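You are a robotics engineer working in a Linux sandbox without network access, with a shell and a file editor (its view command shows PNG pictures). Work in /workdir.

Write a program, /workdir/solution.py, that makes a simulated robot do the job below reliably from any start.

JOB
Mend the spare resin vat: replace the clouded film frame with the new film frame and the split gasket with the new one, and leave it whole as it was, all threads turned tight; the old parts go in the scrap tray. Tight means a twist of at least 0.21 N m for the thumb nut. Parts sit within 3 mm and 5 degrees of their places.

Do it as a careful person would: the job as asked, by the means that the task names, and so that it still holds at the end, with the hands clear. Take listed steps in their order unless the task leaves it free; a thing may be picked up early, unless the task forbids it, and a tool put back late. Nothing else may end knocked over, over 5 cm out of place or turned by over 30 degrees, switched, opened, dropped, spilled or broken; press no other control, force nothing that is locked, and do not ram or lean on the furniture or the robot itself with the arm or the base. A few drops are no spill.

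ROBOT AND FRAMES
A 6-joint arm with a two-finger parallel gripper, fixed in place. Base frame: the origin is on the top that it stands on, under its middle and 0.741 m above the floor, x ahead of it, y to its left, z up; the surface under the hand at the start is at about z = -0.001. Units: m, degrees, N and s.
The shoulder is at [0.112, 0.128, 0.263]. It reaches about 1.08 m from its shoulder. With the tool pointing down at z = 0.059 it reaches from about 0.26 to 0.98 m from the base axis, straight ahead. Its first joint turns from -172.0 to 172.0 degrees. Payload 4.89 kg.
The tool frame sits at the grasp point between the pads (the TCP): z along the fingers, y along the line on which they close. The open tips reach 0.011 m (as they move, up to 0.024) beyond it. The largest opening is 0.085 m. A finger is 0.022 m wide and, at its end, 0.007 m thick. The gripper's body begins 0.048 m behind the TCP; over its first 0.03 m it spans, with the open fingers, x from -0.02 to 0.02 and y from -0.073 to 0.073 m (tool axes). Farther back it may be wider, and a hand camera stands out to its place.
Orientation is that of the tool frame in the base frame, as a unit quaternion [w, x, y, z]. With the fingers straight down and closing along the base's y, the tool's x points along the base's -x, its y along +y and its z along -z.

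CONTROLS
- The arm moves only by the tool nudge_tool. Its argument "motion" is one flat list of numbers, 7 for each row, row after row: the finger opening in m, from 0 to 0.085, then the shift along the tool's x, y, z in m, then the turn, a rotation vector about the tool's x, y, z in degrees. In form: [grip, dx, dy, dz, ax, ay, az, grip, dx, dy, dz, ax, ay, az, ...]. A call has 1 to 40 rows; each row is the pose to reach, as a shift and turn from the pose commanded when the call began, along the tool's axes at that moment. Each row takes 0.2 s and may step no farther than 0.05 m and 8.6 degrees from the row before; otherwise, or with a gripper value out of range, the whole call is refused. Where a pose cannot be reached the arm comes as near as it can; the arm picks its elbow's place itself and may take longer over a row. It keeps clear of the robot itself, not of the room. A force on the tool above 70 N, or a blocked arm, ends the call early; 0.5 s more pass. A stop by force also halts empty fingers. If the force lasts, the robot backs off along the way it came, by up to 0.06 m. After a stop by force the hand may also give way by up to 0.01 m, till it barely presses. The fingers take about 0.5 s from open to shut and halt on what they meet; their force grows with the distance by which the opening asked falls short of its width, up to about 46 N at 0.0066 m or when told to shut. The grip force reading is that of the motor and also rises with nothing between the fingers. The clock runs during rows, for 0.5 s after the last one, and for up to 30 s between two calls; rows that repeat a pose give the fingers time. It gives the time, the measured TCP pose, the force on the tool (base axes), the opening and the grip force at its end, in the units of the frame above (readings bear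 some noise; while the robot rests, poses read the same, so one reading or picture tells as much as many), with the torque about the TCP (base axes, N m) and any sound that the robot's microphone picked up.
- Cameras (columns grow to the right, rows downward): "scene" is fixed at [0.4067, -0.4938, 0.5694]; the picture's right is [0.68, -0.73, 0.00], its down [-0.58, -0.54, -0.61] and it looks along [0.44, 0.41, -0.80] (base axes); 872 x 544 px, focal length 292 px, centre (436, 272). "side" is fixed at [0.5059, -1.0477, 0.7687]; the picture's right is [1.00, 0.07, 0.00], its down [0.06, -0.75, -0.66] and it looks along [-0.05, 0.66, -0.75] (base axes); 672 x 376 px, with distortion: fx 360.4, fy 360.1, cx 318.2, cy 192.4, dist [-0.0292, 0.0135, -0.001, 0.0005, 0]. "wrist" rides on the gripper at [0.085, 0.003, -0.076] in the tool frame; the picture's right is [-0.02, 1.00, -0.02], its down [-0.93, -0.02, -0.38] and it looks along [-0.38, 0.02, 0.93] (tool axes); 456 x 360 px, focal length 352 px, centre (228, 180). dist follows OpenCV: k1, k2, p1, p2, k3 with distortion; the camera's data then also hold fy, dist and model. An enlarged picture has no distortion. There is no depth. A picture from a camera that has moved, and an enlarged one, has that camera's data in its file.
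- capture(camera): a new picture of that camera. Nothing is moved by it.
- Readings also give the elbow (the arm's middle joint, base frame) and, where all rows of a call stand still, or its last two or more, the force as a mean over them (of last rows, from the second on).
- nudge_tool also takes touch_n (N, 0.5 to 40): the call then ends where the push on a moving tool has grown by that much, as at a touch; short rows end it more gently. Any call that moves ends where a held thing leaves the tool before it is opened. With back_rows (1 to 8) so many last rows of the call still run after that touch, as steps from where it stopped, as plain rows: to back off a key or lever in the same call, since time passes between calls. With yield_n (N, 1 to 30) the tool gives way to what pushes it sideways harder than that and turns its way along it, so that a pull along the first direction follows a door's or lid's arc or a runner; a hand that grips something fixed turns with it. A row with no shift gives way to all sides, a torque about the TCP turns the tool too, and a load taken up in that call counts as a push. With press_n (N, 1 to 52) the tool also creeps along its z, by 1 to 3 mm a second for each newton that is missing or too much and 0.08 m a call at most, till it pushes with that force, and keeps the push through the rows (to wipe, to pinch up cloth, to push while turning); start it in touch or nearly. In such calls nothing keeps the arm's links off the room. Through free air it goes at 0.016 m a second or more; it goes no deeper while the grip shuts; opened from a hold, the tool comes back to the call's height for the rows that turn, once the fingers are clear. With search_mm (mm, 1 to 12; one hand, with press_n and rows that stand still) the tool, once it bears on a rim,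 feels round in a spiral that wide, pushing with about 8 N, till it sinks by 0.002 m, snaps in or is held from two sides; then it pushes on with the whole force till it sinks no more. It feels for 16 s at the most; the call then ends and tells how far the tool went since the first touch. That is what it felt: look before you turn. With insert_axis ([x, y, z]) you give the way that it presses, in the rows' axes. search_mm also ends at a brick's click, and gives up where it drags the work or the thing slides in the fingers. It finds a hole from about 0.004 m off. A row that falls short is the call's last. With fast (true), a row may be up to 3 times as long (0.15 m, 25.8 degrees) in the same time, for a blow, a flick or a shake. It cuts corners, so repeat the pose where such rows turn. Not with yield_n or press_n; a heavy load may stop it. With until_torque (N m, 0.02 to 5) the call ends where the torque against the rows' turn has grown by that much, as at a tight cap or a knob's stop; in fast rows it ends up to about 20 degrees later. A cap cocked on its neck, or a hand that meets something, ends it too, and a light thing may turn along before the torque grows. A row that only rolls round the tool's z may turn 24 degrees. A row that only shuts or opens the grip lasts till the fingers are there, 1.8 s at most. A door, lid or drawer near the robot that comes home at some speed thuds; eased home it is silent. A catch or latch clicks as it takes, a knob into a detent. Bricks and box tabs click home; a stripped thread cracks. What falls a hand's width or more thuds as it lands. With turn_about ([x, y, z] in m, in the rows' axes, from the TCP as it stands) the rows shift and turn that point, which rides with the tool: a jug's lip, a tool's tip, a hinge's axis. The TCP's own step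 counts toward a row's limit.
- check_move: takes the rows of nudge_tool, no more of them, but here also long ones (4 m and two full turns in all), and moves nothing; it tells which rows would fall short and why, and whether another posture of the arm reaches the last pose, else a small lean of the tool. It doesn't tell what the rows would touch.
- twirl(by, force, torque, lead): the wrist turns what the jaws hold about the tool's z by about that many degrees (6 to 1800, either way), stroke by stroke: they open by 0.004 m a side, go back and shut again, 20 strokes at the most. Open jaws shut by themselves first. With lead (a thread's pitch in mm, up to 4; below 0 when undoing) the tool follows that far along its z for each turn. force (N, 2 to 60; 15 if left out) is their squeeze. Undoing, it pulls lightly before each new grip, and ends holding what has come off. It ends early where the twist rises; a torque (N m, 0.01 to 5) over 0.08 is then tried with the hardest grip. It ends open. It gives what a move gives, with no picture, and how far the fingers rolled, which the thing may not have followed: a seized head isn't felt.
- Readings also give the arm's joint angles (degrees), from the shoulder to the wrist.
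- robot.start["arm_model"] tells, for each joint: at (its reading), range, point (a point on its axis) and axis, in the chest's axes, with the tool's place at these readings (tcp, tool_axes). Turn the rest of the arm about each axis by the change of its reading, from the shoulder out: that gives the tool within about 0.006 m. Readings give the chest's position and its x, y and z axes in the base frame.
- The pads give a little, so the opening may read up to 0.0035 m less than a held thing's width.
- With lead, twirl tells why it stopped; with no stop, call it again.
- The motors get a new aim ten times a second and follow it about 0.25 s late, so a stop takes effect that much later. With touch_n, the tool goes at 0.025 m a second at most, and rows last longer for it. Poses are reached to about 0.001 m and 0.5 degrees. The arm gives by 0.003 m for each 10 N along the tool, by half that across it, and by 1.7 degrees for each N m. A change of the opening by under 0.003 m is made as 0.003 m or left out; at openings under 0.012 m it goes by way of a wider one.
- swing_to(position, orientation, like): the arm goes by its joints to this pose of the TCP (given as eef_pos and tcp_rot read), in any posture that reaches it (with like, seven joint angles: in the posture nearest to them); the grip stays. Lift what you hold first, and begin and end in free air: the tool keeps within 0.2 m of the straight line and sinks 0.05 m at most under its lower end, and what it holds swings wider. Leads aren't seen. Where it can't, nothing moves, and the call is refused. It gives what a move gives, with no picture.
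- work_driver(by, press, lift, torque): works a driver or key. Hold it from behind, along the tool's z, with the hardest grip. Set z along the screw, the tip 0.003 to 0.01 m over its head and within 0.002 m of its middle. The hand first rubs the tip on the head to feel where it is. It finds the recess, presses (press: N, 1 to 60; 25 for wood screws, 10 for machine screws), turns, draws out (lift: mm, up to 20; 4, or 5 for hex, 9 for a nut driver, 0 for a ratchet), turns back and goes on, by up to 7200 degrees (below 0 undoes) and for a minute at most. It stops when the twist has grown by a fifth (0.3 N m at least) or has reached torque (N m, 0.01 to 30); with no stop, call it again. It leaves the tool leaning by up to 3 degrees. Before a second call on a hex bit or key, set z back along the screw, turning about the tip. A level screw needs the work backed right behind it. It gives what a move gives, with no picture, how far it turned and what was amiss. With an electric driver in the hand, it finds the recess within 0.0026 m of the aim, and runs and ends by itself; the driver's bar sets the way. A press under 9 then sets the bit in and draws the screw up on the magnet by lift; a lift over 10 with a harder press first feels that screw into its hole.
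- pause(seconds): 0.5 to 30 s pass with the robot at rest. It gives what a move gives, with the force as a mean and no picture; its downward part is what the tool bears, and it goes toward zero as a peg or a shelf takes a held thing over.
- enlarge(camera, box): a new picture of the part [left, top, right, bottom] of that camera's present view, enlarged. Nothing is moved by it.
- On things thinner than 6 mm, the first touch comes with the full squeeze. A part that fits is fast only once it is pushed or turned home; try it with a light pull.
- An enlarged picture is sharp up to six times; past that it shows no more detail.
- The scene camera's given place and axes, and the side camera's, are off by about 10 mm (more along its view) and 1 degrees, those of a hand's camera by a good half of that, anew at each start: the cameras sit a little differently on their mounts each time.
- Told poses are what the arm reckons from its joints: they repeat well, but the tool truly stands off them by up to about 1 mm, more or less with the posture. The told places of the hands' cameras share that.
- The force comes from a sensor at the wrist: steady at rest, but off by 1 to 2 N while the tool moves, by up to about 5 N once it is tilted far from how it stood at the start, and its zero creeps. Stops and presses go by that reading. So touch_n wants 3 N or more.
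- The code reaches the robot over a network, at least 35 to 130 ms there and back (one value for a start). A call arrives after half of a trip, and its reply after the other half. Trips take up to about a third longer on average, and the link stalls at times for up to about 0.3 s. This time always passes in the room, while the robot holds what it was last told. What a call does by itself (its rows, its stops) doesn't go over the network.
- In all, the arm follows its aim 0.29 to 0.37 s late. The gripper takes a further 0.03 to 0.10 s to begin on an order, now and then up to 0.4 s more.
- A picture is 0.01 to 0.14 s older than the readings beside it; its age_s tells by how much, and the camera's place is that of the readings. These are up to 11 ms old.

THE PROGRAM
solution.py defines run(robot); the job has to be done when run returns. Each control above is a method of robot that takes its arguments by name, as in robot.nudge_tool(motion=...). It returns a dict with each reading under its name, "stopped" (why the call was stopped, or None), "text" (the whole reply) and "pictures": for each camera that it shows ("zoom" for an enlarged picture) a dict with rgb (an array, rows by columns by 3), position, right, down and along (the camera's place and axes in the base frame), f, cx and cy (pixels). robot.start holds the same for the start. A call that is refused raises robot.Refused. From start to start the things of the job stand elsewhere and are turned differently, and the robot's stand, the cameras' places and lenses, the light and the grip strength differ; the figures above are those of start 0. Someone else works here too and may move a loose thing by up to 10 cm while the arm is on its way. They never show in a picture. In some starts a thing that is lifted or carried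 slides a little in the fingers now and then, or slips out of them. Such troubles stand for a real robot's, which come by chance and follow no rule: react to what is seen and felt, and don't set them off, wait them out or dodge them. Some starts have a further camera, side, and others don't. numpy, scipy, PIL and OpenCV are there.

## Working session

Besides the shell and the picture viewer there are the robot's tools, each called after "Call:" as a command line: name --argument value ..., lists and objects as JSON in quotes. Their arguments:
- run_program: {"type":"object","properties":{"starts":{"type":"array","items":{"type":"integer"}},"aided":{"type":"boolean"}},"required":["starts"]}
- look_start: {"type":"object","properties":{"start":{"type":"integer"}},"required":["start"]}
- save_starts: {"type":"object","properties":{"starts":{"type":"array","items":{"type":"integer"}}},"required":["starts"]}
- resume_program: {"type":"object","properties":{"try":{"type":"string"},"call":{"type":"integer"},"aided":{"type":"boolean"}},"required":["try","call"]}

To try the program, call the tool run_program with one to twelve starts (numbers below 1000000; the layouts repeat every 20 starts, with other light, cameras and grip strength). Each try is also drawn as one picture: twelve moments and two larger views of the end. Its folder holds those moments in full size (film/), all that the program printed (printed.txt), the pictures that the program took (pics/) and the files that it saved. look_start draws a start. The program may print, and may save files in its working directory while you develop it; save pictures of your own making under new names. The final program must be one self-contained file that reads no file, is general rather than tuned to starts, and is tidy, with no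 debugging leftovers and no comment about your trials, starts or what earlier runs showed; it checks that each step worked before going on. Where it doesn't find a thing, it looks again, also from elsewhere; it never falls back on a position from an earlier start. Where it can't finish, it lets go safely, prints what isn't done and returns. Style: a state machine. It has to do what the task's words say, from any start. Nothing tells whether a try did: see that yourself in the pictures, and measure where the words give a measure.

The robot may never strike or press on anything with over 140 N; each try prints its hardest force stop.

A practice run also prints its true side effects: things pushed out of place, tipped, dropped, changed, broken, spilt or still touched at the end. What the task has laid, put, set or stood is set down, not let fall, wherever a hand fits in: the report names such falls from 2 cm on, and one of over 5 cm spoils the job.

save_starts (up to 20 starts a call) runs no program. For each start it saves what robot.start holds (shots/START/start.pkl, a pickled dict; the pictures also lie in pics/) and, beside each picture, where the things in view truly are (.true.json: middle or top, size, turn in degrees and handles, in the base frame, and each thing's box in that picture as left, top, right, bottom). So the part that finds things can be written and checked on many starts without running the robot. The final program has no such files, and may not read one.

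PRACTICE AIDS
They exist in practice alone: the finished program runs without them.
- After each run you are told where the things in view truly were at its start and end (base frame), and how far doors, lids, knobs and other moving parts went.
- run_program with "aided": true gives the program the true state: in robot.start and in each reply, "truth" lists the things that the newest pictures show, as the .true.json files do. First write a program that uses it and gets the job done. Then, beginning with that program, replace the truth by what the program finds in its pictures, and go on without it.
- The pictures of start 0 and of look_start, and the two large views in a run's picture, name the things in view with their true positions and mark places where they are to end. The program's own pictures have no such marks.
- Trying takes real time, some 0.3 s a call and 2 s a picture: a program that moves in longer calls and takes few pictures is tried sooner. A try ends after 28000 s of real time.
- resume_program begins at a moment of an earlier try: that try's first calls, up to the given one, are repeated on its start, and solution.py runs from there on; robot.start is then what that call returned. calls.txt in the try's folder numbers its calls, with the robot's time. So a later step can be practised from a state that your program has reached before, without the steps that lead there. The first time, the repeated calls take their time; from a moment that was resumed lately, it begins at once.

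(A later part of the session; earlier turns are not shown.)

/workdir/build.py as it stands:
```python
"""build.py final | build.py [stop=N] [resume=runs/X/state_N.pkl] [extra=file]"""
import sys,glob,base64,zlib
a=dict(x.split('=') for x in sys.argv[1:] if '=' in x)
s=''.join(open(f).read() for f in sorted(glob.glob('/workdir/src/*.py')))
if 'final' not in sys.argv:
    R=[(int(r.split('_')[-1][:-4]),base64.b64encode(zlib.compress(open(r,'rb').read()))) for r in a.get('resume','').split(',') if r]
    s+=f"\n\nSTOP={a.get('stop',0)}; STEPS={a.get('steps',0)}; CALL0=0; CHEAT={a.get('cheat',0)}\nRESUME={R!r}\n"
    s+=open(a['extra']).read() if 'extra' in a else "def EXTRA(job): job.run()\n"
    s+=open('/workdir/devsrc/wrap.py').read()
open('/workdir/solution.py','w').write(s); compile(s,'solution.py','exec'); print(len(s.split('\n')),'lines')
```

```bash
cd /workdir && cat src/d_bench.py; cat devsrc/wrap.py
```

```text
# ---------------------------------------------------------------------------- bench

@dataclass(eq=False)
class Part:
    """A part of the vat. The fingertips go to its hold and close along its y axis."""
    name: str
    shape: Shape
    seat: tuple
    hold: tuple
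    thickness: float
    place: np.ndarray = None


OPEN_FINGER = lattice((-0.03, 0.022), (0.033, 0.09), (-0.03, 0.018))
MAP_CELL = 0.005


class Bench:
    """What is known about the table and the things on it, and the looking that tells it."""

    def __init__(self, robot, arm):
        self.robot, self.arm = robot, arm
        self.mount = inverse(arm.pose) @ View(robot.start["pictures"]["wrist"]).frame
        self.mount_error = np.eye(4)
        self.fixed_cameras = [name for name in ("scene", "side") if name in robot.start["pictures"]]
        self.scale, self.table = 1.02, 0.0
        self.carrier = Part("carrier", CARRIER, (0, 0, 0), (-0.045, 0.0495, 0.002), 0.022)
        self.old_frame = Part("clouded frame", OLD_FRAME, (0, 0, 0.01), (0, TAB_Y, 0.006), 0.005)
        self.new_frame = Part("new frame", NEW_FRAME, (0, 0, 0.01), (0, TAB_Y, 0.006), 0.005)
        tab = (GASKET_TAB_X, TAB_Y, 0.006)
        self.old_gasket = Part("split gasket", OLD_GASKET, (0, 0, 0.013), tab, 0.005)
        self.new_gasket = Part("new gasket", NEW_GASKET, (0, 0, 0.013), tab, 0.005)
        self.body = Part("vat body", BODY, (0, 0, 0.016), (0, WALL_Y, 0.018), 0.0085)
        self.cover = Part("dust cover", COVER, (0, 0, 0.043), (0, 0, 0.0125), 0.014)
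        self.nuts = [Part("thumb nut", NUT, (x, 0, 0.049), (0, 0, 0.005), 0.025) for x in (STUD_X, -STUD_X)]
        self.worn, self.spares = [self.old_frame, self.old_gasket], [self.new_frame, self.new_gasket]
        self.stack = [self.carrier, self.old_frame, self.old_gasket, self.body, *self.nuts, self.cover]
        self.parts = self.stack + self.spares
        self.leaflet = np.zeros((0, 3))
        self.tray, self.tray_size = None, np.ones(3)
        self.map = self.open_table = self.from_edge = None

    def seat(self, part, carrier=None):
        """Where a part belongs on the carrier."""
        return (self.carrier.place if carrier is None else carrier) @ pose(self.scale * np.array(part.seat))

    def set_vat(self, carrier):
        for part in self.stack:
            part.place = self.seat(part, carrier)

    def settle_vat(self):
        """A vat with nothing under it stands flat on the table."""
        if not self.trapped():
            self.set_vat(self.flat(self.carrier.place))

    def flat(self, place):
        return level((*place[:2, 3], self.table), yaw_of(place))

    # -- taking pictures

    def picture(self):
        view = View(self.robot.capture(camera="wrist")["pictures"]["wrist"])
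        view.frame = view.frame @ self.mount_error
        for side in (1, -1):
            view.hide(apply(self.arm.pose, OPEN_FINGER * (1, side, 1)))
        view.hide(self.leaflet)
        return view

    def aimed(self, tool, target, distance, aside=0.0):
        """The tool, shifted so that its camera has the target in view at this distance."""
        ahead = apply(tool @ self.mount, distance * np.array([aside, -0.1, 1]))
        return pose(target[:3, 3] - ahead) @ tool

    def look_at(self, target, distance, earlier=()):
        """A picture of a place, taken from elsewhere than the earlier ones."""
        options = []
        for lean, yaw in itertools.product((0, 15, -12, 28), (90, 270, 0, 180)):
            tool = yawed(yaw_of(target) + yaw) @ HAND_DOWN @ pose(turn=(0, lean, 0))
            wanted = self.aimed(tool, target, distance)
            tool = within_reach(wanted)
            cost = (self.arm.strain(tool) + abs(lean) / 15 + 0.5 * (yaw % 180 == 0)
                    + 10 * apart(tool, wanted) / distance + abs(Posture(tool).roll - self.arm.roll) / 300
                    + 3 * sum(apart(tool @ self.mount, view.frame) < 0.12 for view in earlier))
            options.append((cost, tool))
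        for _, tool in cheapest(options):
            way = self.arm.route(tool)
            if way:
                self.arm.opening = WIDE_OPEN
                self.arm.follow(way)
                return self.picture()
        raise Setback("there is no place to look from")

    def circle(self, target, stations):
        """Pictures of a place from those stations (roll, lean, distance, aside) that are free."""
        views = []
        for roll, lean, distance, aside in stations:
            tool = target
            for _ in range(3):
                tool = hanging(tool[:3, 3], roll) @ pose(turn=(0, lean, 0))
                tool = within_reach(self.aimed(tool, target, distance, aside))
            way = self.arm.gap(tool) > 0.025 and Posture(tool).possible and self.arm.route(tool)
            if way:
                self.arm.follow(way)
                views.append(self.picture())
        return views

    def from_afar(self, shape, height):
        """Rough places of a shape in the fixed cameras, the likeliest first."""
        found = []
        for name in self.fixed_cameras:
            view = View(self.robot.capture(camera=name)["pictures"][name])
            found += spot(shape, self.scale, [view], np.array([0.1, 0, self.table + height]), 1.0)
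        return [place for _, place in cheapest((-score, place) for score, place in found if score > 0.45)]

    # -- the first look round

    def sight_vat(self):
        """The rough place of the vat's cover, confirmed by the wrist camera."""
        ahead = np.degrees(np.arctan2(self.arm.pose[1, 3], self.arm.pose[0, 3]))
        sweep = [yawed(ahead + turn) @ pose((reach, 0, 0.04))
                 for turn in (0, 40, -40, 80, -80) for reach in (0.4, 0.75)]
        for guess in self.from_afar(COVER, 0.04)[:3] + sweep:
            try:
                found = spot(COVER, self.scale, [self.look_at(guess, 0.5)], guess[:3, 3], 0.3)
            except Setback:
                continue
            if found and found[0][0] > 0.65:
                return found[0][1]
        raise Setback("the vat is not to be seen")

    def calibrate(self, views):
        """Fit the cover, the parts' size and the wrist camera's true seat to the views."""
        place, scale, error, support = fit(COVER, self.scale, self.cover.place, views,
                                           ("height", "tilt", "scale", "mount"), COARSE)
        if support < 0.7:
            raise Setback("the views of the vat do not agree")
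        for view in views:
            view.frame = view.frame @ error
        self.scale, self.mount_error = scale[0], self.mount_error @ error
        self.set_vat(place @ pose(-self.scale * np.array(self.cover.seat)))

    def survey(self):
        cover = self.sight_vat()
        reach = np.clip(apart(cover, pose(SHOULDER)), 0.45, 0.7)
        above = SHOULDER * (1, 1, 0) + reach * outward(cover) + 0.45 * UP
        rolls = np.arange(-165, 166, 30)[::1 if self.arm.roll < 0 else -1]
        views = []
        for roll in rolls:
            self.arm.travel(hanging(above, roll))
            views.append(self.picture())
        found = spot(COVER, self.scale, views, cover[:3, 3], 0.15)
        if not found:
            raise Setback("the vat is gone")
        self.cover.place = cover = found[0][1]
        views += self.circle(cover, [(roll, lean, 0.46, aside) for roll, lean in ((rolls[-1], 0), (0, 12))
                                     for aside in (0.38, -0.38)])
        self.calibrate(views)
        self.table = self.carrier.place[2, 3]
        marks = triangulate(views)
        marks = marks[(np.abs(marks[:, 2] - self.table - 0.16) < 0.13)
                      & (np.linalg.norm((marks - cover[:3, 3])[:, :2], axis=1) > 0.15)]
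        self.leaflet = leaning_card(marks, self.table, cover[:3, 3])
        self.arm.obstacles = cKDTree(np.vstack([STAND.data, self.leaflet]))
        for view in views:
            view.hide(self.leaflet)
        views += self.circle(cover, [(90, 28, 0.23, 0), (75, 0, 0.23, 0), (-90, 28, 0.23, 0), (-105, 0, 0.23, 0)])
        self.calibrate(views)
        for view in views:
            self.hide(view, self.stack)
        for part in self.spares:
            part.place = fit(part.shape, self.scale, self.sight(part.shape, views), views, ("height",))[0]
        heights = [part.place[2, 3] for part in (self.carrier, *self.spares)]
        self.table = min(np.median(heights), min(heights) + 0.0005)
        for part in self.spares:
            part.place = self.same_way(self.flat(part.place), self.carrier.place)
        self.settle_vat()
        self.tray = self.sight(TRAY, views)
        if not self.match_tray(views):
            self.find_tray()
        self.map_table(views, np.append(above[:2], self.table))

    def sight(self, shape, views):
        """The rough place of a thing that lies on the table."""
        found = spot(shape, self.scale, views, self.flat(self.carrier.place)[:3, 3], 0.6)
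        places = [place for score, place in found if score > 0.25] or self.from_afar(shape, 0)
        if not places:
            raise Setback(f"the {shape.colour} thing is not to be seen")
        return places[0]

    def map_table(self, views, centre):
        """Map how far each spot is from the table's edge and from whatever is not a part."""
        self.map = grid(centre, 0.6, MAP_CELL)
        paleness, seen = [overhead(views, self.map, colour)[0] for colour in ("pale", "any")]
        slope = np.stack(np.gradient(paleness)[::-1], axis=2) * ndimage.minimum_filter(seen, 5)[..., None]
        edges = []
        for yaw in range(360):
            outward = yawed(yaw)[:2, 0]
            out = (self.map - self.carrier.place[:3, 3])[..., :2] @ outward
            steps, cuts = np.histogram(out, np.arange(0.04, 0.5, 0.01), weights=slope @ outward)
            edges.append((steps.min(), cuts[steps.argmin()] - out))
        self.from_edge = cheapest(edges)[0][1]
        free = (paleness > 0.62) | (self.room_from(self.parts, self.map) < 0.025)
        free = ndimage.binary_closing(free, iterations=3) & (self.from_edge > 0.005) & (self.tray_depth(self.map) < 0)
        self.open_table = MAP_CELL * ndimage.distance_transform_edt(free)

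    # -- keeping track

    def hide(self, view, parts):
        for part in parts:
            for solid in part.shape.solids:
                view.hide(apply(part.place, self.scale * Shape("", [solid]).points))

    @staticmethod
    def same_way(place, like):
        """The pose of a part that looks alike both ways round, turned as nearly as it can be like another."""
        return place @ yawed(180 * (abs(wrap(yaw_of(place) - yaw_of(like))) > 90))

    def match(self, part, views, radius, heights, free=()):
        """The best place of a part in the views near where it was, or None."""
        def a_twin(place):
            return any(apart(place, other.place) < 0.02 for other in self.parts if other is not part and (
                other.shape is part.shape or other not in self.stack and part.shape.colour == "grey"))
        guesses = [(-score, guess) for z in heights
                   for score, guess in spot(part.shape, self.scale, views, np.append(part.place[:2, 3], z), radius)
                   if score > 0.3 and not a_twin(guess)]
        starts = [part.place]
        for _, guess in cheapest(guesses)[:4]:
            guess = self.same_way(guess, part.place)
            if not free:
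                guess = pose(guess[:3, 3] - part.place[:3, 3]) @ part.place @ yawed(
                    0 if part.shape.round else yaw_of(guess) - yaw_of(part.place))
            shifts = (0, 0.007, -0.007) if part is self.body else [0]
            starts += [guess @ pose(shift) for shift in lattice(shifts, shifts, [0])]
        fits = [fit(part.shape, self.scale, start, views, free) for start in starts]
        found = cheapest((-support, place) for place, _, _, support in fits if support > 0.45 and not a_twin(place))
        return found[0][1] if guesses and found else None

    def views_of(self, part, *distances):
        views = []
        for distance in distances:
            views.append(self.look_at(raised(part.place, part.shape.face), distance, views))
            if part in self.spares:
                self.hide(views[-1], self.stack)
            if part is self.body:
                self.hide(views[-1], self.nuts)
        return views

    def find(self, part):
        """Bring a part's place up to date. Where it isn't as expected, look farther and from elsewhere."""
        expected, near = part.place, 0.22 if part.shape.round else 0.28
        views = self.views_of(part, near, near)
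        aslant = tilt_of(expected) > 0.5 or part in self.stack and self.trapped()
        place = self.search(part, views, 0.03) if aslant else self.match(part, views, 0.03, [expected[2, 3]])
        if place is not None and apart(place, expected) < 0.004:
            part.place = place
            return
        for distances, radius in (((0.42, 0.42), 0.16), ((0.55, 0.55, 0.55), 0.45)):
            place = self.search(part, self.views_of(part, *distances), radius)
            if place is not None:
                part.place = place
                place = self.search(part, self.views_of(part, near, near), 0.03)
            part.place = expected if place is None else place
            if place is not None:
                return
        raise Setback(f"the {part.name} is not to be seen")

    def search(self, part, views, radius):
        """Like match, for a part that may lie aslant or on top of something."""
        place = self.match(part, views, radius, self.table + np.array([0, 0.016, 0.033, 0.05]), ("height", "tilt"))
        for z in (self.table, self.table + self.scale * part.seat[2]):
            if place is not None and abs(place[2, 3] - z) < 0.0025 and tilt_of(place) < 2 + 6 * part.shape.round:
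                return level((*place[:2, 3], z), yaw_of(place))
        return place

    def find_vat(self, spares=()):
        """Find the vat by its topmost big part, and then the spares that may have moved with it."""
        top = [part for part in self.stack if part not in self.nuts][-1]
        self.find(top)
        rigid = top is self.carrier or any(nut in self.stack for nut in self.nuts)
        if self.off_seat(top) > 0.0025 and (rigid or abs((top.place - self.seat(top))[2, 3]) < 0.003):
            self.set_vat(top.place @ pose(-self.scale * np.array(top.seat)))
            self.settle_vat()
        for part in spares:
            self.find(part)

    def off_seat(self, part):
        """How far the worse end of a part is from where it belongs."""
        seat = self.seat(part)
        ends = lattice([0] if part.shape.round else (STUD_X, -STUD_X), [0], [0])
        return np.linalg.norm(apply(self.same_way(part.place, seat), ends) - apply(seat, ends), axis=1).max()

    def match_tray(self, views):
        """Fit the tray's place and size to the views. Returns whether that worked."""
        for _, guess in spot(TRAY, 1.0, views, self.tray[:3, 3], 0.25)[:1]:
            place, size, _, support = fit(TRAY, 1.0, guess, views, ("sides",), COARSE)
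            if support > 0.55:
                self.tray, self.tray_size = place, size
                return True
        return False

    def find_tray(self):
        views = []
        for _ in range(4):
            views.append(self.look_at(self.tray @ yawed(90), 0.48, views))
            if len(views) > 1 and self.match_tray(views):
                return
        raise Setback("the scrap tray is not to be seen")

    # -- room on the table

    def room_from(self, parts, points):
        """How far points lie outside the footprints of the parts."""
        return -self.scale * np.max([
            part.shape.depth(apply(inverse(self.flat(part.place)), points)[..., :2] / self.scale, False)
            for part in parts], axis=0)

    def room(self, parts, points):
        """How much bare table there is round a grid of points, given the parts that lie there."""
        cells = (points - self.map[0, 0]) / MAP_CELL
        return np.minimum(sample(self.open_table, cells), self.room_from(parts, points))

    def overlaps_vat(self, part):
        return self.room_from([self.carrier], apply(part.place, self.scale * part.shape.points)).min() < 0.001

    def tray_depth(self, points):
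        """How far points lie inside the tray's rim."""
        return TRAY.depth((apply(inverse(self.tray), points) / self.tray_size)[..., :2])

    def tray_margin(self, part, place):
        return self.tray_depth(apply(place, self.scale * part.shape.points)).min()

    def in_tray(self, part):
        self.find_tray()
        return self.tray_margin(part, part.place) > 0.003

    def vat_cocked(self):
        """Whether one of the vat's feet is higher than a plate under it would put it."""
        return apply(self.carrier.place, self.scale * FEET)[:, 2].max() > self.table + 1.5 * PLATE_THICKNESS

    def trapped(self):
        """The spare parts that reach under the vat."""
        return [part for part in self.spares if self.overlaps_vat(part)]

    def check_room(self, place):
        """Look at a spot that should be bare, and take whatever has come there off the map."""
        view = self.look_at(place, 0.42)
        self.hide(view, self.parts)
        strays = ndimage.binary_opening(overhead([view], self.map, "gaudy")[0] > 0.5, np.ones((3, 3)))
        self.open_table = MAP_CELL * ndimage.distance_transform_edt((self.open_table > 0) & ~strays)

    def free_places(self, part, others, margin, turns):
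        """Places on the table for a part, as (cost, pose): near, little turned and roomy is best."""
        room = self.room(others, self.map)
        distance = np.linalg.norm(self.map - self.flat(self.carrier.place)[:3, 3], axis=2)
        reach = np.linalg.norm((self.map - SHOULDER)[..., :2], axis=2)
        patch = grid(np.zeros(3), self.scale * np.linalg.norm(part.shape.half), MAP_CELL)
        options = []
        for turn in {*turns, *(-turn for turn in turns)}:
            yaw = yaw_of(part.place) + turn
            footprint = part.shape.depth(apply(yawed(-yaw), patch)[..., :2] / self.scale, False) > 0
            gap = cv2.erode(room, np.uint8(footprint))
            cost = (10 * distance + abs(turn) / 60 + np.interp(gap, (0, 0.008, margin), (8, 100 * margin - 0.8, 0))
                    + np.interp(reach, (0.2, 0.38, 0.84, 0.92, 1.1), (11, 0, 0, 5, 40))
                    + np.interp(self.from_edge, (0, 0.2), (5 if part.shape.round else 2, 0)))
            cost[gap < 0.002] = np.inf
            best = np.isfinite(cost) & (cost == ndimage.minimum_filter(cost, 7))
            options += [(cost[at], level(self.map[at], yaw)) for at in zip(*np.nonzero(best))]
        return cheapest(options)[:20]


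# ===== development wrapper (not part of the final program)
import pickle, zlib, base64, time, traceback, io
np.set_printoptions(suppress=True, precision=4, linewidth=200)
_L = open('log.txt', 'w', buffering=1); _T = {}; _S = {'n': CALL0, 'clock': 0}
def log(*a): print(f"[{_S['n']} {_S['clock']:.0f}s]", *a, file=_L)
def _p(f): return None if f is None else f"({f[0,3]*1000:.1f},{f[1,3]*1000:.1f},{f[2,3]*1000:.1f} y{yaw_of(f):.1f} t{min(tilt_of(f),180-tilt_of(f)):.1f})"
class Spy:
    def __init__(s, r): s._r = r; s.start = r.start; s.Refused = r.Refused
    def __getattr__(s, k):
        f = getattr(s._r, k)
        def g(**kw):
            _S['n'] += 1
            try: r = f(**kw)
            except s._r.Refused as e: log('REFUSED', k, e); raise
            _S['clock'] = r.get('clock', _S['clock'])
            if r.get('truth') and k == 'capture':
                for n in {t['name'] for t in r['truth']}: _T[n] = [t for t in r['truth'] if t['name'] == n]
            if k in ('nudge_tool', 'pause'):
                o = {a: b for a, b in kw.items() if a not in ('motion', 'insert_axis')}
                extra = [l for l in r['text'].split('\n') if l.split(':')[0] not in ('clock','eef_pos','tcp_rot','contact_force','mean force','wrist_torque','width','grip_force','joint angles','elbow','chest position','chest axes') and not l.startswith(('stopped', 'joints allow'))]
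                log('    .', k[0], len(kw.get('motion', ())) // 7, o or '', r['eef_pos'], 'j6', r['joint angles'][-1], 'F', r.get('mean force', r['contact_force']), 'T', r['wrist_torque'], 'w', r['width'], (r['stopped'] or '')[:70], ' '.join(extra)[:200])
            if k == 'check_move' and r.get('would fall short'): log('    short', str(r['would fall short'])[:160])
            return r
        return g
_N = {'carrier': 'vat carrier', 'clouded frame': 'clouded film frame', 'new frame': 'new film frame'}
def _err(b, part):
    ts = [t for t in _T.get(_N.get(part.name, part.name), []) if 'centre' in t]
    if not ts: return ''
    c = apply(part.place, (0, 0, b.scale * part.shape.height / 2)); t = min(ts, key=lambda t: np.linalg.norm(c - t['centre']))
    return f"ERR {((c - t['centre']) * 1000).round(1)} yaw {wrap(yaw_of(part.place) - t['yaw'], 180):.1f} truetilt {t['tilt']}"
def _hook(cls, name, after=None, before=None):
    f = getattr(cls, name) if isinstance(cls, type) else globals()[name]
    def g(*a, **k):
        if before: before(*a)
        try: r = f(*a, **k)
        except Setback as e:
            if cls is Job: log('SETBACK', name, e); _S.setdefault('sb', []).append(f"{_S['n']}:{str(e)[:50]}")
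            raise
        if after: after(r, *a)
        return r
    g.__name__ = name
    if isinstance(cls, type): setattr(cls, name, g)
    else: globals()[name] = g
_CL = {c.__name__: c for c in (Job, Arm, Bench, Hand, Part, Shape, Solid, View)}
_SH = {k: v for k, v in list(globals().items()) if isinstance(v, Shape)}
class _P(pickle.Pickler):
    def persistent_id(s, o):
        if isinstance(o, Spy): return 'robot'
        if isinstance(o, type) and _CL.get(o.__name__) is o: return o.__name__
        if isinstance(o, Shape): return [k for k, v in _SH.items() if v is o][0]
def _state(job, *a):
    log('STATE', job.states[job.state][0]); _P(open(f"state_{_S['n']}.pkl", 'wb')).dump(job)
for _n in ('survey', 'take_off', 'free_vat', 'scrap', 'put_on', 'screw_on', 'return_vat', 'inspect'):
    if hasattr(Job, _n): _hook(Job, _n, before=_state)
_hook(Job, 'recover', before=lambda *a: log('RECOVER'))
_hook(Bench, 'find', lambda r, b, p: log(' found', p.name, _p(p.place), _err(b, p)))
_hook(Bench, 'find_tray', lambda r, b: log(' tray', _p(b.tray), _T.get('scrap tray')))
_hook(Bench, 'survey', lambda r, b: log(' survey s', round(b.scale, 4), 'table', round(b.table, 4), 'E', _p(b.mount_error), 'leaflet', len(b.leaflet) and b.leaflet.mean(0), [(t['centre'], t['size']) for t in _T.get('leaflet', [])], [(t['size'], t['foot_top_z']) for t in _T.get('new gasket', [])], *[f"\n      {p.name} {_p(p.place)} {_err(b, p)}" for p in (b.carrier, b.cover, *b.spares)]))
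_hook(Hand, 'plan', lambda r, h, p, *a: log(' plan', p.name, 'grip', _p(r[0]), 'goal', _p(r[1]), 'strain', [round(h.arm.strain(x @ r[0]), 2) for x in (p.place, r[1])]))
_hook(Hand, 'lower', lambda r, h, *g: log(' lowered', h.held.name, round(r * 1000, 1)))
_hook(Hand, 'swing', lambda r, h: log(' swing', r))
_hook(None, 'fit', lambda r, sh, s, f, vs, *a: log('   fit', sh.colour, len(vs), _p(r[0]), 'scale', r[1][:2], 'sup', round(r[3], 2)))
_hook(None, 'spot', lambda r, sh, *a: log('   spot', sh.colour, [(round(float(x), 2), _p(f)) for x, f in r[:2]]))
_match = Bench.match
def _m(b, part, views, radius, heights, free=()):
    r = _match(b, part, views, radius, heights, free)
    ts = [t for t in _T.get(_N.get(part.name, part.name), []) if 'centre' in t]
    c = apply(part.place, (0, 0, b.scale * part.shape.height / 2)); t = min(ts, key=lambda t: np.linalg.norm(c - t['centre'])) if ts else None
    pickle.dump(dict(i=b.parts.index(part), places=[p.place for p in b.parts], stack=[b.parts.index(p) for p in b.stack], scale=b.scale, table=b.table, radius=radius, heights=heights, free=free, truth=t,
        views=[(v.rgb.astype(np.float16), v.valid.astype(np.uint8), v.frame, v.lens) for v in views]), open(f"case_{_S['n']}.pkl", 'wb'))
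    if CHEAT and t and not free and np.linalg.norm(c - t['centre']) < 0.02 and (r is None or np.linalg.norm((apply(r, (0, 0, b.scale * part.shape.height / 2)) - t['centre'])[:2]) > 0.004):
        log('CHEAT', part.name); _S.setdefault('sb', []).append(f"{_S['n']}:CHEAT {part.name}")
        return pose((t['centre'] - c) * [1, 1, 0]) @ part.place @ yawed(0 if part.shape.round else wrap(t['yaw'] - yaw_of(part.place), 180))
    return r
Bench.match = _m
def run(robot):
    spy = Spy(robot)
    class U(pickle.Unpickler):
        def persistent_load(s, k): return spy if k == 'robot' else _CL.get(k) or _SH[k]
    try:
        jobs = [(n, U(io.BytesIO(zlib.decompress(base64.b64decode(r)))).load()) for n, r in RESUME] or [(0, Job(spy))]
        _S['n'], job = min(jobs, key=lambda j: abs(j[1].arm.reading['clock'] - robot.start.get('clock', 0)) if 'clock' in robot.start else np.linalg.norm((j[1].arm.pose @ j[1].bench.mount)[:3, 3] - robot.start['pictures']['wrist']['position']))
        if STEPS: job.states = job.states[:job.state + STEPS]
        if STOP: job.states = job.states[:STOP]
        EXTRA(job)
    except Exception:
        log(traceback.format_exc()); print(traceback.format_exc()[-400:])
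    print(_S.get('sb', ''))
```

```bash
cd /workdir && python3 build.py && cp -r src src_062
```

```text
1613 lines
```

Call:
run_program --starts '[302,303,305,308,311,312,313,314,315,316,317,318]'

```text
start 302: the program ran to its end; ended at 1189 s after 886 calls; force stops 0; side effects: none; picture: runs/062_start302/film.png
truly, at the start (base frame, m): vat carrier middle [0.287, 0.6, 0.025], turned -99.0 degrees; new film frame middle [0.339, 0.765, 0.004], turned -111.0 degrees; new gasket middle [0.479, 0.71, 0.004], turned -111.0 degrees; vat body middle [0.287, 0.6, 0.027], turned -99.0 degrees; dust cover middle [0.287, 0.599, 0.051], turned -99.0 degrees; thumb nut middle [0.301, 0.686, 0.054], turned -99.0 degrees; thumb nut middle [0.273, 0.512, 0.052], turned 57.0 degrees; clouded film frame middle [0.287, 0.6, 0.016], turned -99.0 degrees; split gasket middle [0.287, 0.6, 0.019], turned -99.0 degrees; scrap tray top [0.051, 0.353, -0.002], turned -139.0 degrees; leaflet middle [0.44, 0.318, 0.118], turned -123.0 degrees
truly, at the end (base frame, m): vat carrier middle [0.285, 0.599, 0.024], turned -97.0 degrees; new film frame middle [0.286, 0.599, 0.015], turned -97.0 degrees; new gasket middle [0.286, 0.6, 0.017], turned 83.0 degrees; vat body middle [0.285, 0.6, 0.026], turned -98.0 degrees; dust cover middle [0.285, 0.6, 0.049], turned -98.0 degrees; thumb nut middle [0.296, 0.687, 0.051], turned -109.0 degrees; thumb nut middle [0.274, 0.512, 0.051], turned 132.0 degrees; clouded film frame middle [0.092, 0.306, 0.008], turned -139.0 degrees; split gasket middle [0.012, 0.399, 0.008], turned -139.0 degrees; scrap tray top [0.051, 0.352, -0.002], turned -139.0 degrees; scrap tray middle [0.051, 0.352, 0.01], turned -139.0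 degrees
The vat is mended.

start 303: the program ran to its end; ended at 1290 s after 854 calls; force stops 0; side effects: none; picture: runs/062_start303/film.png
truly, at the start (base frame, m): vat carrier middle [0.518, 0.028, 0.03], turned 10.0 degrees; new film frame middle [0.372, 0.051, 0.009], turned 3.0 degrees; new gasket middle [0.363, 0.201, 0.009], turned 3.0 degrees; vat body middle [0.518, 0.028, 0.032], turned 10.0 degrees; dust cover middle [0.518, 0.028, 0.056], turned 10.0 degrees; thumb nut middle [0.428, 0.013, 0.06], turned 167.0 degrees; thumb nut middle [0.608, 0.044, 0.059], turned -29.0 degrees; clouded film frame middle [0.518, 0.028, 0.02], turned 10.0 degrees; split gasket middle [0.518, 0.028, 0.023], turned 10.0 degrees; scrap tray top [0.879, 0.179, 0.002], turned 4.0 degrees
truly, at the end (base frame, m): vat carrier middle [0.519, 0.029, 0.029], turned 10.0 degrees; new film frame middle [0.519, 0.029, 0.019], turned 10.0 degrees; new gasket middle [0.52, 0.029, 0.022], turned -170.0 degrees; vat body middle [0.519, 0.028, 0.031], turned 10.0 degrees; dust cover middle [0.518, 0.029, 0.055], turned 10.0 degrees; thumb nut middle [0.429, 0.013, 0.057], turned 2.0 degrees; thumb nut middle [0.609, 0.045, 0.057], turned -105.0 degrees; clouded film frame middle [0.875, 0.242, 0.012], turned 4.0 degrees; split gasket middle [0.883, 0.117, 0.012], turned 4.0 degrees; scrap tray top [0.88, 0.179, 0.002], turned 4.0 degrees; scrap tray middle [0.88, 0.179, 0.012], turned 4.0 degrees
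The vat is mended.
['497:the new gasket does not go into its seat']

start 305: the program ran to its end; ended at 1142 s after 757 calls; force stops 0; side effects: none; picture: runs/062_start305/film.png
truly, at the start (base frame, m): vat carrier middle [0.501, -0.125, 0.024], turned -9.0 degrees; new film frame middle [0.344, -0.032, 0.004], turned -7.0 degrees; new gasket middle [0.363, 0.117, 0.004], turned -7.0 degrees; vat body middle [0.501, -0.125, 0.026], turned -9.0 degrees; dust cover middle [0.502, -0.125, 0.049], turned -9.0 degrees; thumb nut middle [0.416, -0.111, 0.053], turned -43.0 degrees; thumb nut middle [0.587, -0.138, 0.05], turned -9.0 degrees; clouded film frame middle [0.501, -0.125, 0.015], turned -9.0 degrees; split gasket middle [0.501, -0.125, 0.018], turned -9.0 degrees; scrap tray top [0.863, -0.032, -0.003], turned 4.0 degrees; leaflet middle [0.655, 0.295, 0.131], turned -7.0 degrees
truly, at the end (base frame, m): vat carrier middle [0.499, -0.122, 0.023], turned -10.0 degrees; new film frame middle [0.499, -0.122, 0.014], turned -10.0 degrees; new gasket middle [0.499, -0.122, 0.017], turned -10.0 degrees; vat body middle [0.499, -0.122, 0.025], turned -10.0 degrees; dust cover middle [0.498, -0.122, 0.048], turned -10.0 degrees; thumb nut middle [0.414, -0.107, 0.05], turned 64.0 degrees; thumb nut middle [0.585, -0.138, 0.05], turned 74.0 degrees; clouded film frame middle [0.859, 0.029, 0.008], turned 4.0 degrees; split gasket middle [0.867, -0.091, 0.008], turned 4.0 degrees; scrap tray top [0.864, -0.032, -0.003], turned 4.0 degrees; scrap tray middle [0.864, -0.032, 0.009], turned 4.0 degrees
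The vat is mended.

start 308: the program ran to its end; ended at 1200 s after 787 calls; force stops 0; side effects: none; picture: runs/062_start308/film.png
truly, at the start (base frame, m): vat carrier middle [0.283, -0.506, 0.022], turned -48.0 degrees; new film frame middle [0.216, -0.326, 0.001], turned -44.0 degrees; new gasket middle [0.32, -0.218, 0.001], turned -44.0 degrees; vat body middle [0.283, -0.506, 0.024], turned -48.0 degrees; dust cover middle [0.283, -0.507, 0.047], turned -48.0 degrees; thumb nut middle [0.224, -0.443, 0.05], turned 112.0 degrees; thumb nut middle [0.342, -0.571, 0.048], turned -48.0 degrees; clouded film frame middle [0.283, -0.506, 0.013], turned -48.0 degrees; split gasket middle [0.283, -0.506, 0.016], turned -48.0 degrees; scrap tray top [0.574, -0.627, -0.005], turned -32.0 degrees; leaflet middle [0.616, -0.206, 0.124], turned -33.0 degrees
truly, at the end (base frame, m): vat carrier middle [0.287, -0.508, 0.02], turned -48.0 degrees; new film frame middle [0.287, -0.508, 0.011], turned 132.0 degrees; new gasket middle [0.287, -0.507, 0.014], turned -48.0 degrees; vat body middle [0.287, -0.509, 0.022], turned -48.0 degrees; dust cover middle [0.287, -0.509, 0.045], turned -48.0 degrees; thumb nut middle [0.229, -0.444, 0.047], turned 111.0 degrees; thumb nut middle [0.345, -0.573, 0.047], turned -69.0 degrees; clouded film frame middle [0.606, -0.576, 0.005], turned -32.0 degrees; split gasket middle [0.543, -0.678, 0.005], turned -31.0 degrees; scrap tray top [0.574, -0.627, -0.005], turned -32.0 degrees; scrap tray middle [0.574, -0.627, 0.005], turned -32.0 degrees; leaflet middle [0.616, -0.206, 0.124], turned -33.0 degrees
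The vat is mended.

start 311: the program ran to its end; ended at 1295 s after 828 calls; force stops 0; side effects: none; picture: runs/062_start311/film.png
truly, at the start (base frame, m): vat carrier middle [0.324, 0.08, 0.039], turned -28.0 degrees; new film frame middle [0.312, 0.129, 0.01], turned 10.0 degrees; new gasket middle [0.287, 0.276, 0.01], turned 9.0 degrees; vat body middle [0.324, 0.08, 0.043], turned -27.0 degrees; dust cover middle [0.325, 0.081, 0.067], turned -28.0 degrees; thumb nut middle [0.242, 0.125, 0.066], turned 35.0 degrees; thumb nut middle [0.404, 0.039, 0.072], turned -28.0 degrees; clouded film frame middle [0.324, 0.079, 0.031], turned -27.0 degrees; split gasket middle [0.324, 0.079, 0.034], turned -27.0 degrees; scrap tray top [0.817, 0.278, 0.003], turned -5.0 degrees; leaflet middle [0.43, 0.535, 0.141], turned 10.0 degrees
truly, at the end (base frame, m): vat carrier middle [0.324, 0.08, 0.03], turned -28.0 degrees; new film frame middle [0.324, 0.08, 0.021], turned -28.0 degrees; new gasket middle [0.324, 0.079, 0.024], turned 152.0 degrees; vat body middle [0.324, 0.08, 0.032], turned -28.0 degrees; dust cover middle [0.324, 0.08, 0.057], turned -28.0 degrees; thumb nut middle [0.243, 0.124, 0.059], turned 84.0 degrees; thumb nut middle [0.405, 0.037, 0.059], turned -6.0 degrees; clouded film frame middle [0.824, 0.342, 0.014], turned -5.0 degrees; split gasket middle [0.812, 0.215, 0.014], turned 174.0 degrees; scrap tray top [0.817, 0.278, 0.003], turned -5.0 degrees; scrap tray middle [0.817, 0.278, 0.014], turned -5.0 degrees
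The vat is mended.

start 312: the program ran to its end; ended at 1442 s after 1236 calls; force stops 0; side effects: none; picture: runs/062_start312/film.png
truly, at the start (base frame, m): vat carrier middle [0.182, 0.399, 0.036], turned 59.0 degrees; new film frame middle [0.128, 0.284, 0.015], turned 63.0 degrees; new gasket middle [-0.006, 0.352, 0.011], turned 60.0 degrees; vat body middle [0.181, 0.399, 0.038], turned 59.0 degrees; dust cover middle [0.179, 0.401, 0.061], turned 59.0 degrees; thumb nut middle [0.134, 0.322, 0.065], turned 24.0 degrees; thumb nut middle [0.226, 0.478, 0.064], turned -64.0 degrees; clouded film frame middle [0.182, 0.399, 0.026], turned 59.0 degrees; split gasket middle [0.182, 0.399, 0.029], turned 59.0 degrees; scrap tray top [0.449, 0.762, 0.004], turned 37.0 degrees; leaflet middle [0.083, 0.824, 0.128], turned 59.0 degrees
truly, at the end (base frame, m): vat carrier middle [0.173, 0.412, 0.031], turned 60.0 degrees; new film frame middle [0.174, 0.412, 0.021], turned 60.0 degrees; new gasket middle [0.173, 0.413, 0.024], turned 60.0 degrees; vat body middle [0.173, 0.412, 0.033], turned 61.0 degrees; dust cover middle [0.173, 0.413, 0.057], turned 61.0 degrees; thumb nut middle [0.129, 0.333, 0.059], turned -15.0 degrees; thumb nut middle [0.218, 0.49, 0.059], turned 151.0 degrees; clouded film frame middle [0.487, 0.716, 0.015], turned 37.0 degrees; split gasket middle [0.409, 0.813, 0.015], turned 37.0 degrees; scrap tray top [0.45, 0.764, 0.004], turned 37.0 degrees; scrap tray middle [0.45, 0.764, 0.016], turned 37.0 degrees
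The vat is mended.
['388:stopped in row 8: the held thing left the tool; th', '823:stopped in row 21: the held thing left the tool; t', '1127:stopped in row 15: the held thing left the tool; t']

start 313: the program ran to its end; ended at 1152 s after 733 calls; force stops 0; side effects: none; picture: runs/062_start313/film.png
truly, at the start (base frame, m): vat carrier middle [0.16, -0.665, 0.029], turned 119.0 degrees; new film frame middle [0.239, -0.873, 0.009], turned 99.0 degrees; new gasket middle [0.091, -0.895, 0.009], turned 99.0 degrees; vat body middle [0.16, -0.665, 0.031], turned 119.0 degrees; dust cover middle [0.16, -0.665, 0.054], turned 119.0 degrees; thumb nut middle [0.204, -0.742, 0.057], turned 108.0 degrees; thumb nut middle [0.117, -0.587, 0.057], turned 155.0 degrees; clouded film frame middle [0.16, -0.665, 0.02], turned 119.0 degrees; split gasket middle [0.16, -0.665, 0.022], turned 119.0 degrees; scrap tray top [0.182, -0.282, 0.003], turned 99.0 degrees; scrap tray middle [0.182, -0.282, 0.014], turned 99.0 degrees; leaflet middle [-0.127, -0.573, 0.133], turned 98.0 degrees
truly, at the end (base frame, m): vat carrier middle [0.16, -0.664, 0.029], turned 119.0 degrees; new film frame middle [0.16, -0.665, 0.02], turned -61.0 degrees; new gasket middle [0.16, -0.664, 0.022], turned 119.0 degrees; vat body middle [0.16, -0.663, 0.031], turned 119.0 degrees; dust cover middle [0.16, -0.663, 0.054], turned 119.0 degrees; thumb nut middle [0.203, -0.742, 0.056], turned -97.0 degrees; thumb nut middle [0.117, -0.587, 0.056], turned -22.0 degrees; clouded film frame middle [0.241, -0.273, 0.013], turned -81.0 degrees; split gasket middle [0.12, -0.29, 0.013], turned 98.0 degrees; scrap tray top [0.182, -0.282, 0.003], turned 99.0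 degrees; scrap tray middle [0.182, -0.282, 0.013], turned 99.0 degrees
The vat is mended.

start 314: the program ran to its end; ended at 1140 s after 722 calls; force stops 0; side effects: none; picture: runs/062_start314/film.png
truly, at the start (base frame, m): vat carrier middle [0.63, 0.143, 0.027], turned 168.0 degrees; new film frame middle [0.918, 0.033, 0.008], turned 170.0 degrees; new gasket middle [0.891, -0.115, 0.008], turned 170.0 degrees; vat body middle [0.63, 0.143, 0.029], turned 168.0 degrees; dust cover middle [0.63, 0.143, 0.053], turned 168.0 degrees; thumb nut middle [0.716, 0.126, 0.054], turned 168.0 degrees; thumb nut middle [0.544, 0.161, 0.055], turned 3.0 degrees; clouded film frame middle [0.63, 0.143, 0.018], turned 168.0 degrees; split gasket middle [0.63, 0.143, 0.021], turned 168.0 degrees; scrap tray top [0.311, 0.107, 0.002], turned 168.0 degrees; scrap tray middle [0.311, 0.107, 0.013], turned 168.0 degrees
truly, at the end (base frame, m): vat carrier middle [0.627, 0.144, 0.027], turned 167.0 degrees; new film frame middle [0.628, 0.143, 0.018], turned 167.0 degrees; new gasket middle [0.626, 0.143, 0.021], turned 167.0 degrees; vat body middle [0.626, 0.144, 0.029], turned 167.0 degrees; dust cover middle [0.627, 0.143, 0.053], turned 167.0 degrees; thumb nut middle [0.713, 0.124, 0.054], turned -24.0 degrees; thumb nut middle [0.541, 0.163, 0.054], turned 110.0 degrees; clouded film frame middle [0.324, 0.164, 0.012], turned 168.0 degrees; split gasket middle [0.298, 0.047, 0.012], turned 168.0 degrees; scrap tray top [0.31, 0.107, 0.002], turned 168.0 degrees; scrap tray middle [0.31, 0.107, 0.013], turned 168.0 degrees
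The vat is mended.

start 315: the program ran to its end; ended at 1414 s after 897 calls; force stops 0; side effects: none; picture: runs/062_start315/film.png
truly, at the start (base frame, m): vat carrier middle [0.359, -0.758, 0.037], turned 94.0 degrees; new film frame middle [0.3, -0.806, 0.008], turned 99.0 degrees; new gasket middle [0.152, -0.83, 0.008], turned 99.0 degrees; vat body middle [0.359, -0.759, 0.041], turned 94.0 degrees; dust cover middle [0.359, -0.757, 0.066], turned 94.0 degrees; thumb nut middle [0.366, -0.851, 0.076], turned 24.0 degrees; thumb nut middle [0.353, -0.661, 0.06], turned -178.0 degrees; clouded film frame middle [0.359, -0.76, 0.028], turned 94.0 degrees; split gasket middle [0.359, -0.759, 0.031], turned 94.0 degrees; scrap tray top [0.262, -0.444, 0.001], turned -56.0 degrees; scrap tray middle [0.262, -0.444, 0.012], turned -56.0 degrees
truly, at the end (base frame, m): vat carrier middle [0.36, -0.756, 0.029], turned 93.0 degrees; new film frame middle [0.36, -0.757, 0.019], turned 93.0 degrees; new gasket middle [0.36, -0.757, 0.022], turned 92.0 degrees; vat body middle [0.36, -0.757, 0.032], turned 93.0 degrees; dust cover middle [0.359, -0.756, 0.057], turned 93.0 degrees; thumb nut middle [0.365, -0.852, 0.059], turned 38.0 degrees; thumb nut middle [0.356, -0.661, 0.059], turned 158.0 degrees; clouded film frame middle [0.207, -0.482, 0.012], turned -56.0 degrees; split gasket middle [0.315, -0.407, 0.012], turned 124.0 degrees; scrap tray top [0.261, -0.444, 0.001], turned -56.0 degrees; scrap tray middle [0.261, -0.444, 0.012], turned -56.0 degrees; leaflet middle [-0.082, -0.566, 0.128], turned 97.0 degrees
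The vat is mended.
['818:the fingers did not get the dust cover']

start 316: the program ran to its end; ended at 1157 s after 982 calls; force stops 0; side effects: none; picture: runs/062_start316/film.png
truly, at the start (base frame, m): vat carrier middle [0.11, 0.731, 0.031], turned -121.0 degrees; new film frame middle [0.263, 0.953, 0.01], turned -133.0 degrees; new gasket middle [0.372, 0.85, 0.01], turned -133.0 degrees; vat body middle [0.11, 0.731, 0.034], turned -121.0 degrees; dust cover middle [0.11, 0.731, 0.059], turned -121.0 degrees; thumb nut middle [0.16, 0.812, 0.062], turned -142.0 degrees; thumb nut middle [0.061, 0.649, 0.061], turned -121.0 degrees; clouded film frame middle [0.11, 0.731, 0.021], turned -121.0 degrees; split gasket middle [0.11, 0.731, 0.024], turned -121.0 degrees; scrap tray top [0.002, 0.372, 0.003], turned -127.0 degrees; scrap tray middle [0.002, 0.372, 0.014], turned -127.0 degrees; leaflet middle [0.435, 0.549, 0.133], turned -121.0 degrees
truly, at the end (base frame, m): vat carrier middle [0.111, 0.729, 0.031], turned -121.0 degrees; new film frame middle [0.112, 0.73, 0.021], turned -121.0 degrees; new gasket middle [0.111, 0.73, 0.024], turned -121.0 degrees; vat body middle [0.112, 0.729, 0.033], turned -121.0 degrees; dust cover middle [0.111, 0.729, 0.059], turned -121.0 degrees; thumb nut middle [0.16, 0.811, 0.061], turned -113.0 degrees; thumb nut middle [0.062, 0.648, 0.061], turned 49.0 degrees; clouded film frame middle [-0.049, 0.411, 0.014], turned -127.0 degrees; split gasket middle [0.055, 0.331, 0.014], turned -127.0 degrees; scrap tray top [0.002, 0.372, 0.003], turned -127.0 degrees; scrap tray middle [0.002, 0.372, 0.014], turned -127.0 degrees
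The vat is mended.

start 317: the program ran to its end; ended at 1078 s after 696 calls; force stops 0; side effects: none; picture: runs/062_start317/film.png
truly, at the start (base frame, m): vat carrier middle [0.621, 0.143, 0.022], turned -159.0 degrees; new film frame middle [0.894, 0.155, 0.002], turned -173.0 degrees; new gasket middle [0.914, 0.006, 0.002], turned -173.0 degrees; vat body middle [0.621, 0.143, 0.025], turned -159.0 degrees; dust cover middle [0.621, 0.143, 0.049], turned -159.0 degrees; thumb nut middle [0.707, 0.176, 0.053], turned 116.0 degrees; thumb nut middle [0.534, 0.109, 0.053], turned 126.0 degrees; clouded film frame middle [0.621, 0.143, 0.013], turned -159.0 degrees; split gasket middle [0.621, 0.143, 0.016], turned -159.0 degrees; scrap tray top [0.299, 0.159, -0.005], turned 169.0 degrees; leaflet middle [0.45, -0.172, 0.12], turned 167.0 degrees
truly, at the end (base frame, m): vat carrier middle [0.62, 0.143, 0.022], turned -160.0 degrees; new film frame middle [0.621, 0.143, 0.013], turned -160.0 degrees; new gasket middle [0.621, 0.144, 0.016], turned -159.0 degrees; vat body middle [0.62, 0.143, 0.024], turned -159.0 degrees; dust cover middle [0.621, 0.143, 0.049], turned -159.0 degrees; thumb nut middle [0.707, 0.176, 0.051], turned 109.0 degrees; thumb nut middle [0.533, 0.111, 0.051], turned 117.0 degrees; clouded film frame middle [0.31, 0.221, 0.006], turned 170.0 degrees; split gasket middle [0.287, 0.096, 0.006], turned -10.0 degrees; scrap tray top [0.299, 0.159, -0.005], turned 169.0 degrees; scrap tray middle [0.299, 0.159, 0.006], turned 169.0 degrees
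The vat is mended.

start 318: the program ran to its end; ended at 1207 s after 775 calls; force stops 0; side effects: none; picture: runs/062_start318/film.png
truly, at the start (base frame, m): vat carrier middle [0.119, -0.628, 0.027], turned 120.0 degrees; new film frame middle [0.158, -0.901, 0.008], turned 98.0 degrees; new gasket middle [0.009, -0.924, 0.008], turned 98.0 degrees; vat body middle [0.119, -0.628, 0.03], turned 120.0 degrees; dust cover middle [0.119, -0.628, 0.052], turned 120.0 degrees; thumb nut middle [0.162, -0.703, 0.054], turned 120.0 degrees; thumb nut middle [0.075, -0.553, 0.054], turned 120.0 degrees; clouded film frame middle [0.119, -0.628, 0.018], turned 120.0 degrees; split gasket middle [0.119, -0.628, 0.021], turned 120.0 degrees; scrap tray top [0.126, -0.298, 0.002], turned 83.0 degrees; scrap tray middle [0.126, -0.298, 0.012], turned 83.0 degrees
truly, at the end (base frame, m): vat carrier middle [0.107, -0.634, 0.027], turned 111.0 degrees; new film frame middle [0.106, -0.634, 0.018], turned 111.0 degrees; new gasket middle [0.106, -0.632, 0.021], turned 111.0 degrees; vat body middle [0.106, -0.634, 0.03], turned 111.0 degrees; dust cover middle [0.105, -0.633, 0.052], turned 111.0 degrees; thumb nut middle [0.137, -0.714, 0.054], turned -174.0 degrees; thumb nut middle [0.076, -0.553, 0.054], turned 97.0 degrees; clouded film frame middle [0.185, -0.306, 0.012], turned 83.0 degrees; split gasket middle [0.067, -0.292, 0.012], turned 83.0 degrees; scrap tray top [0.126, -0.298, 0.002], turned 83.0 degrees; scrap tray middle [0.126, -0.298, 0.012], turned 83.0 degrees
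The vat is mended.
```

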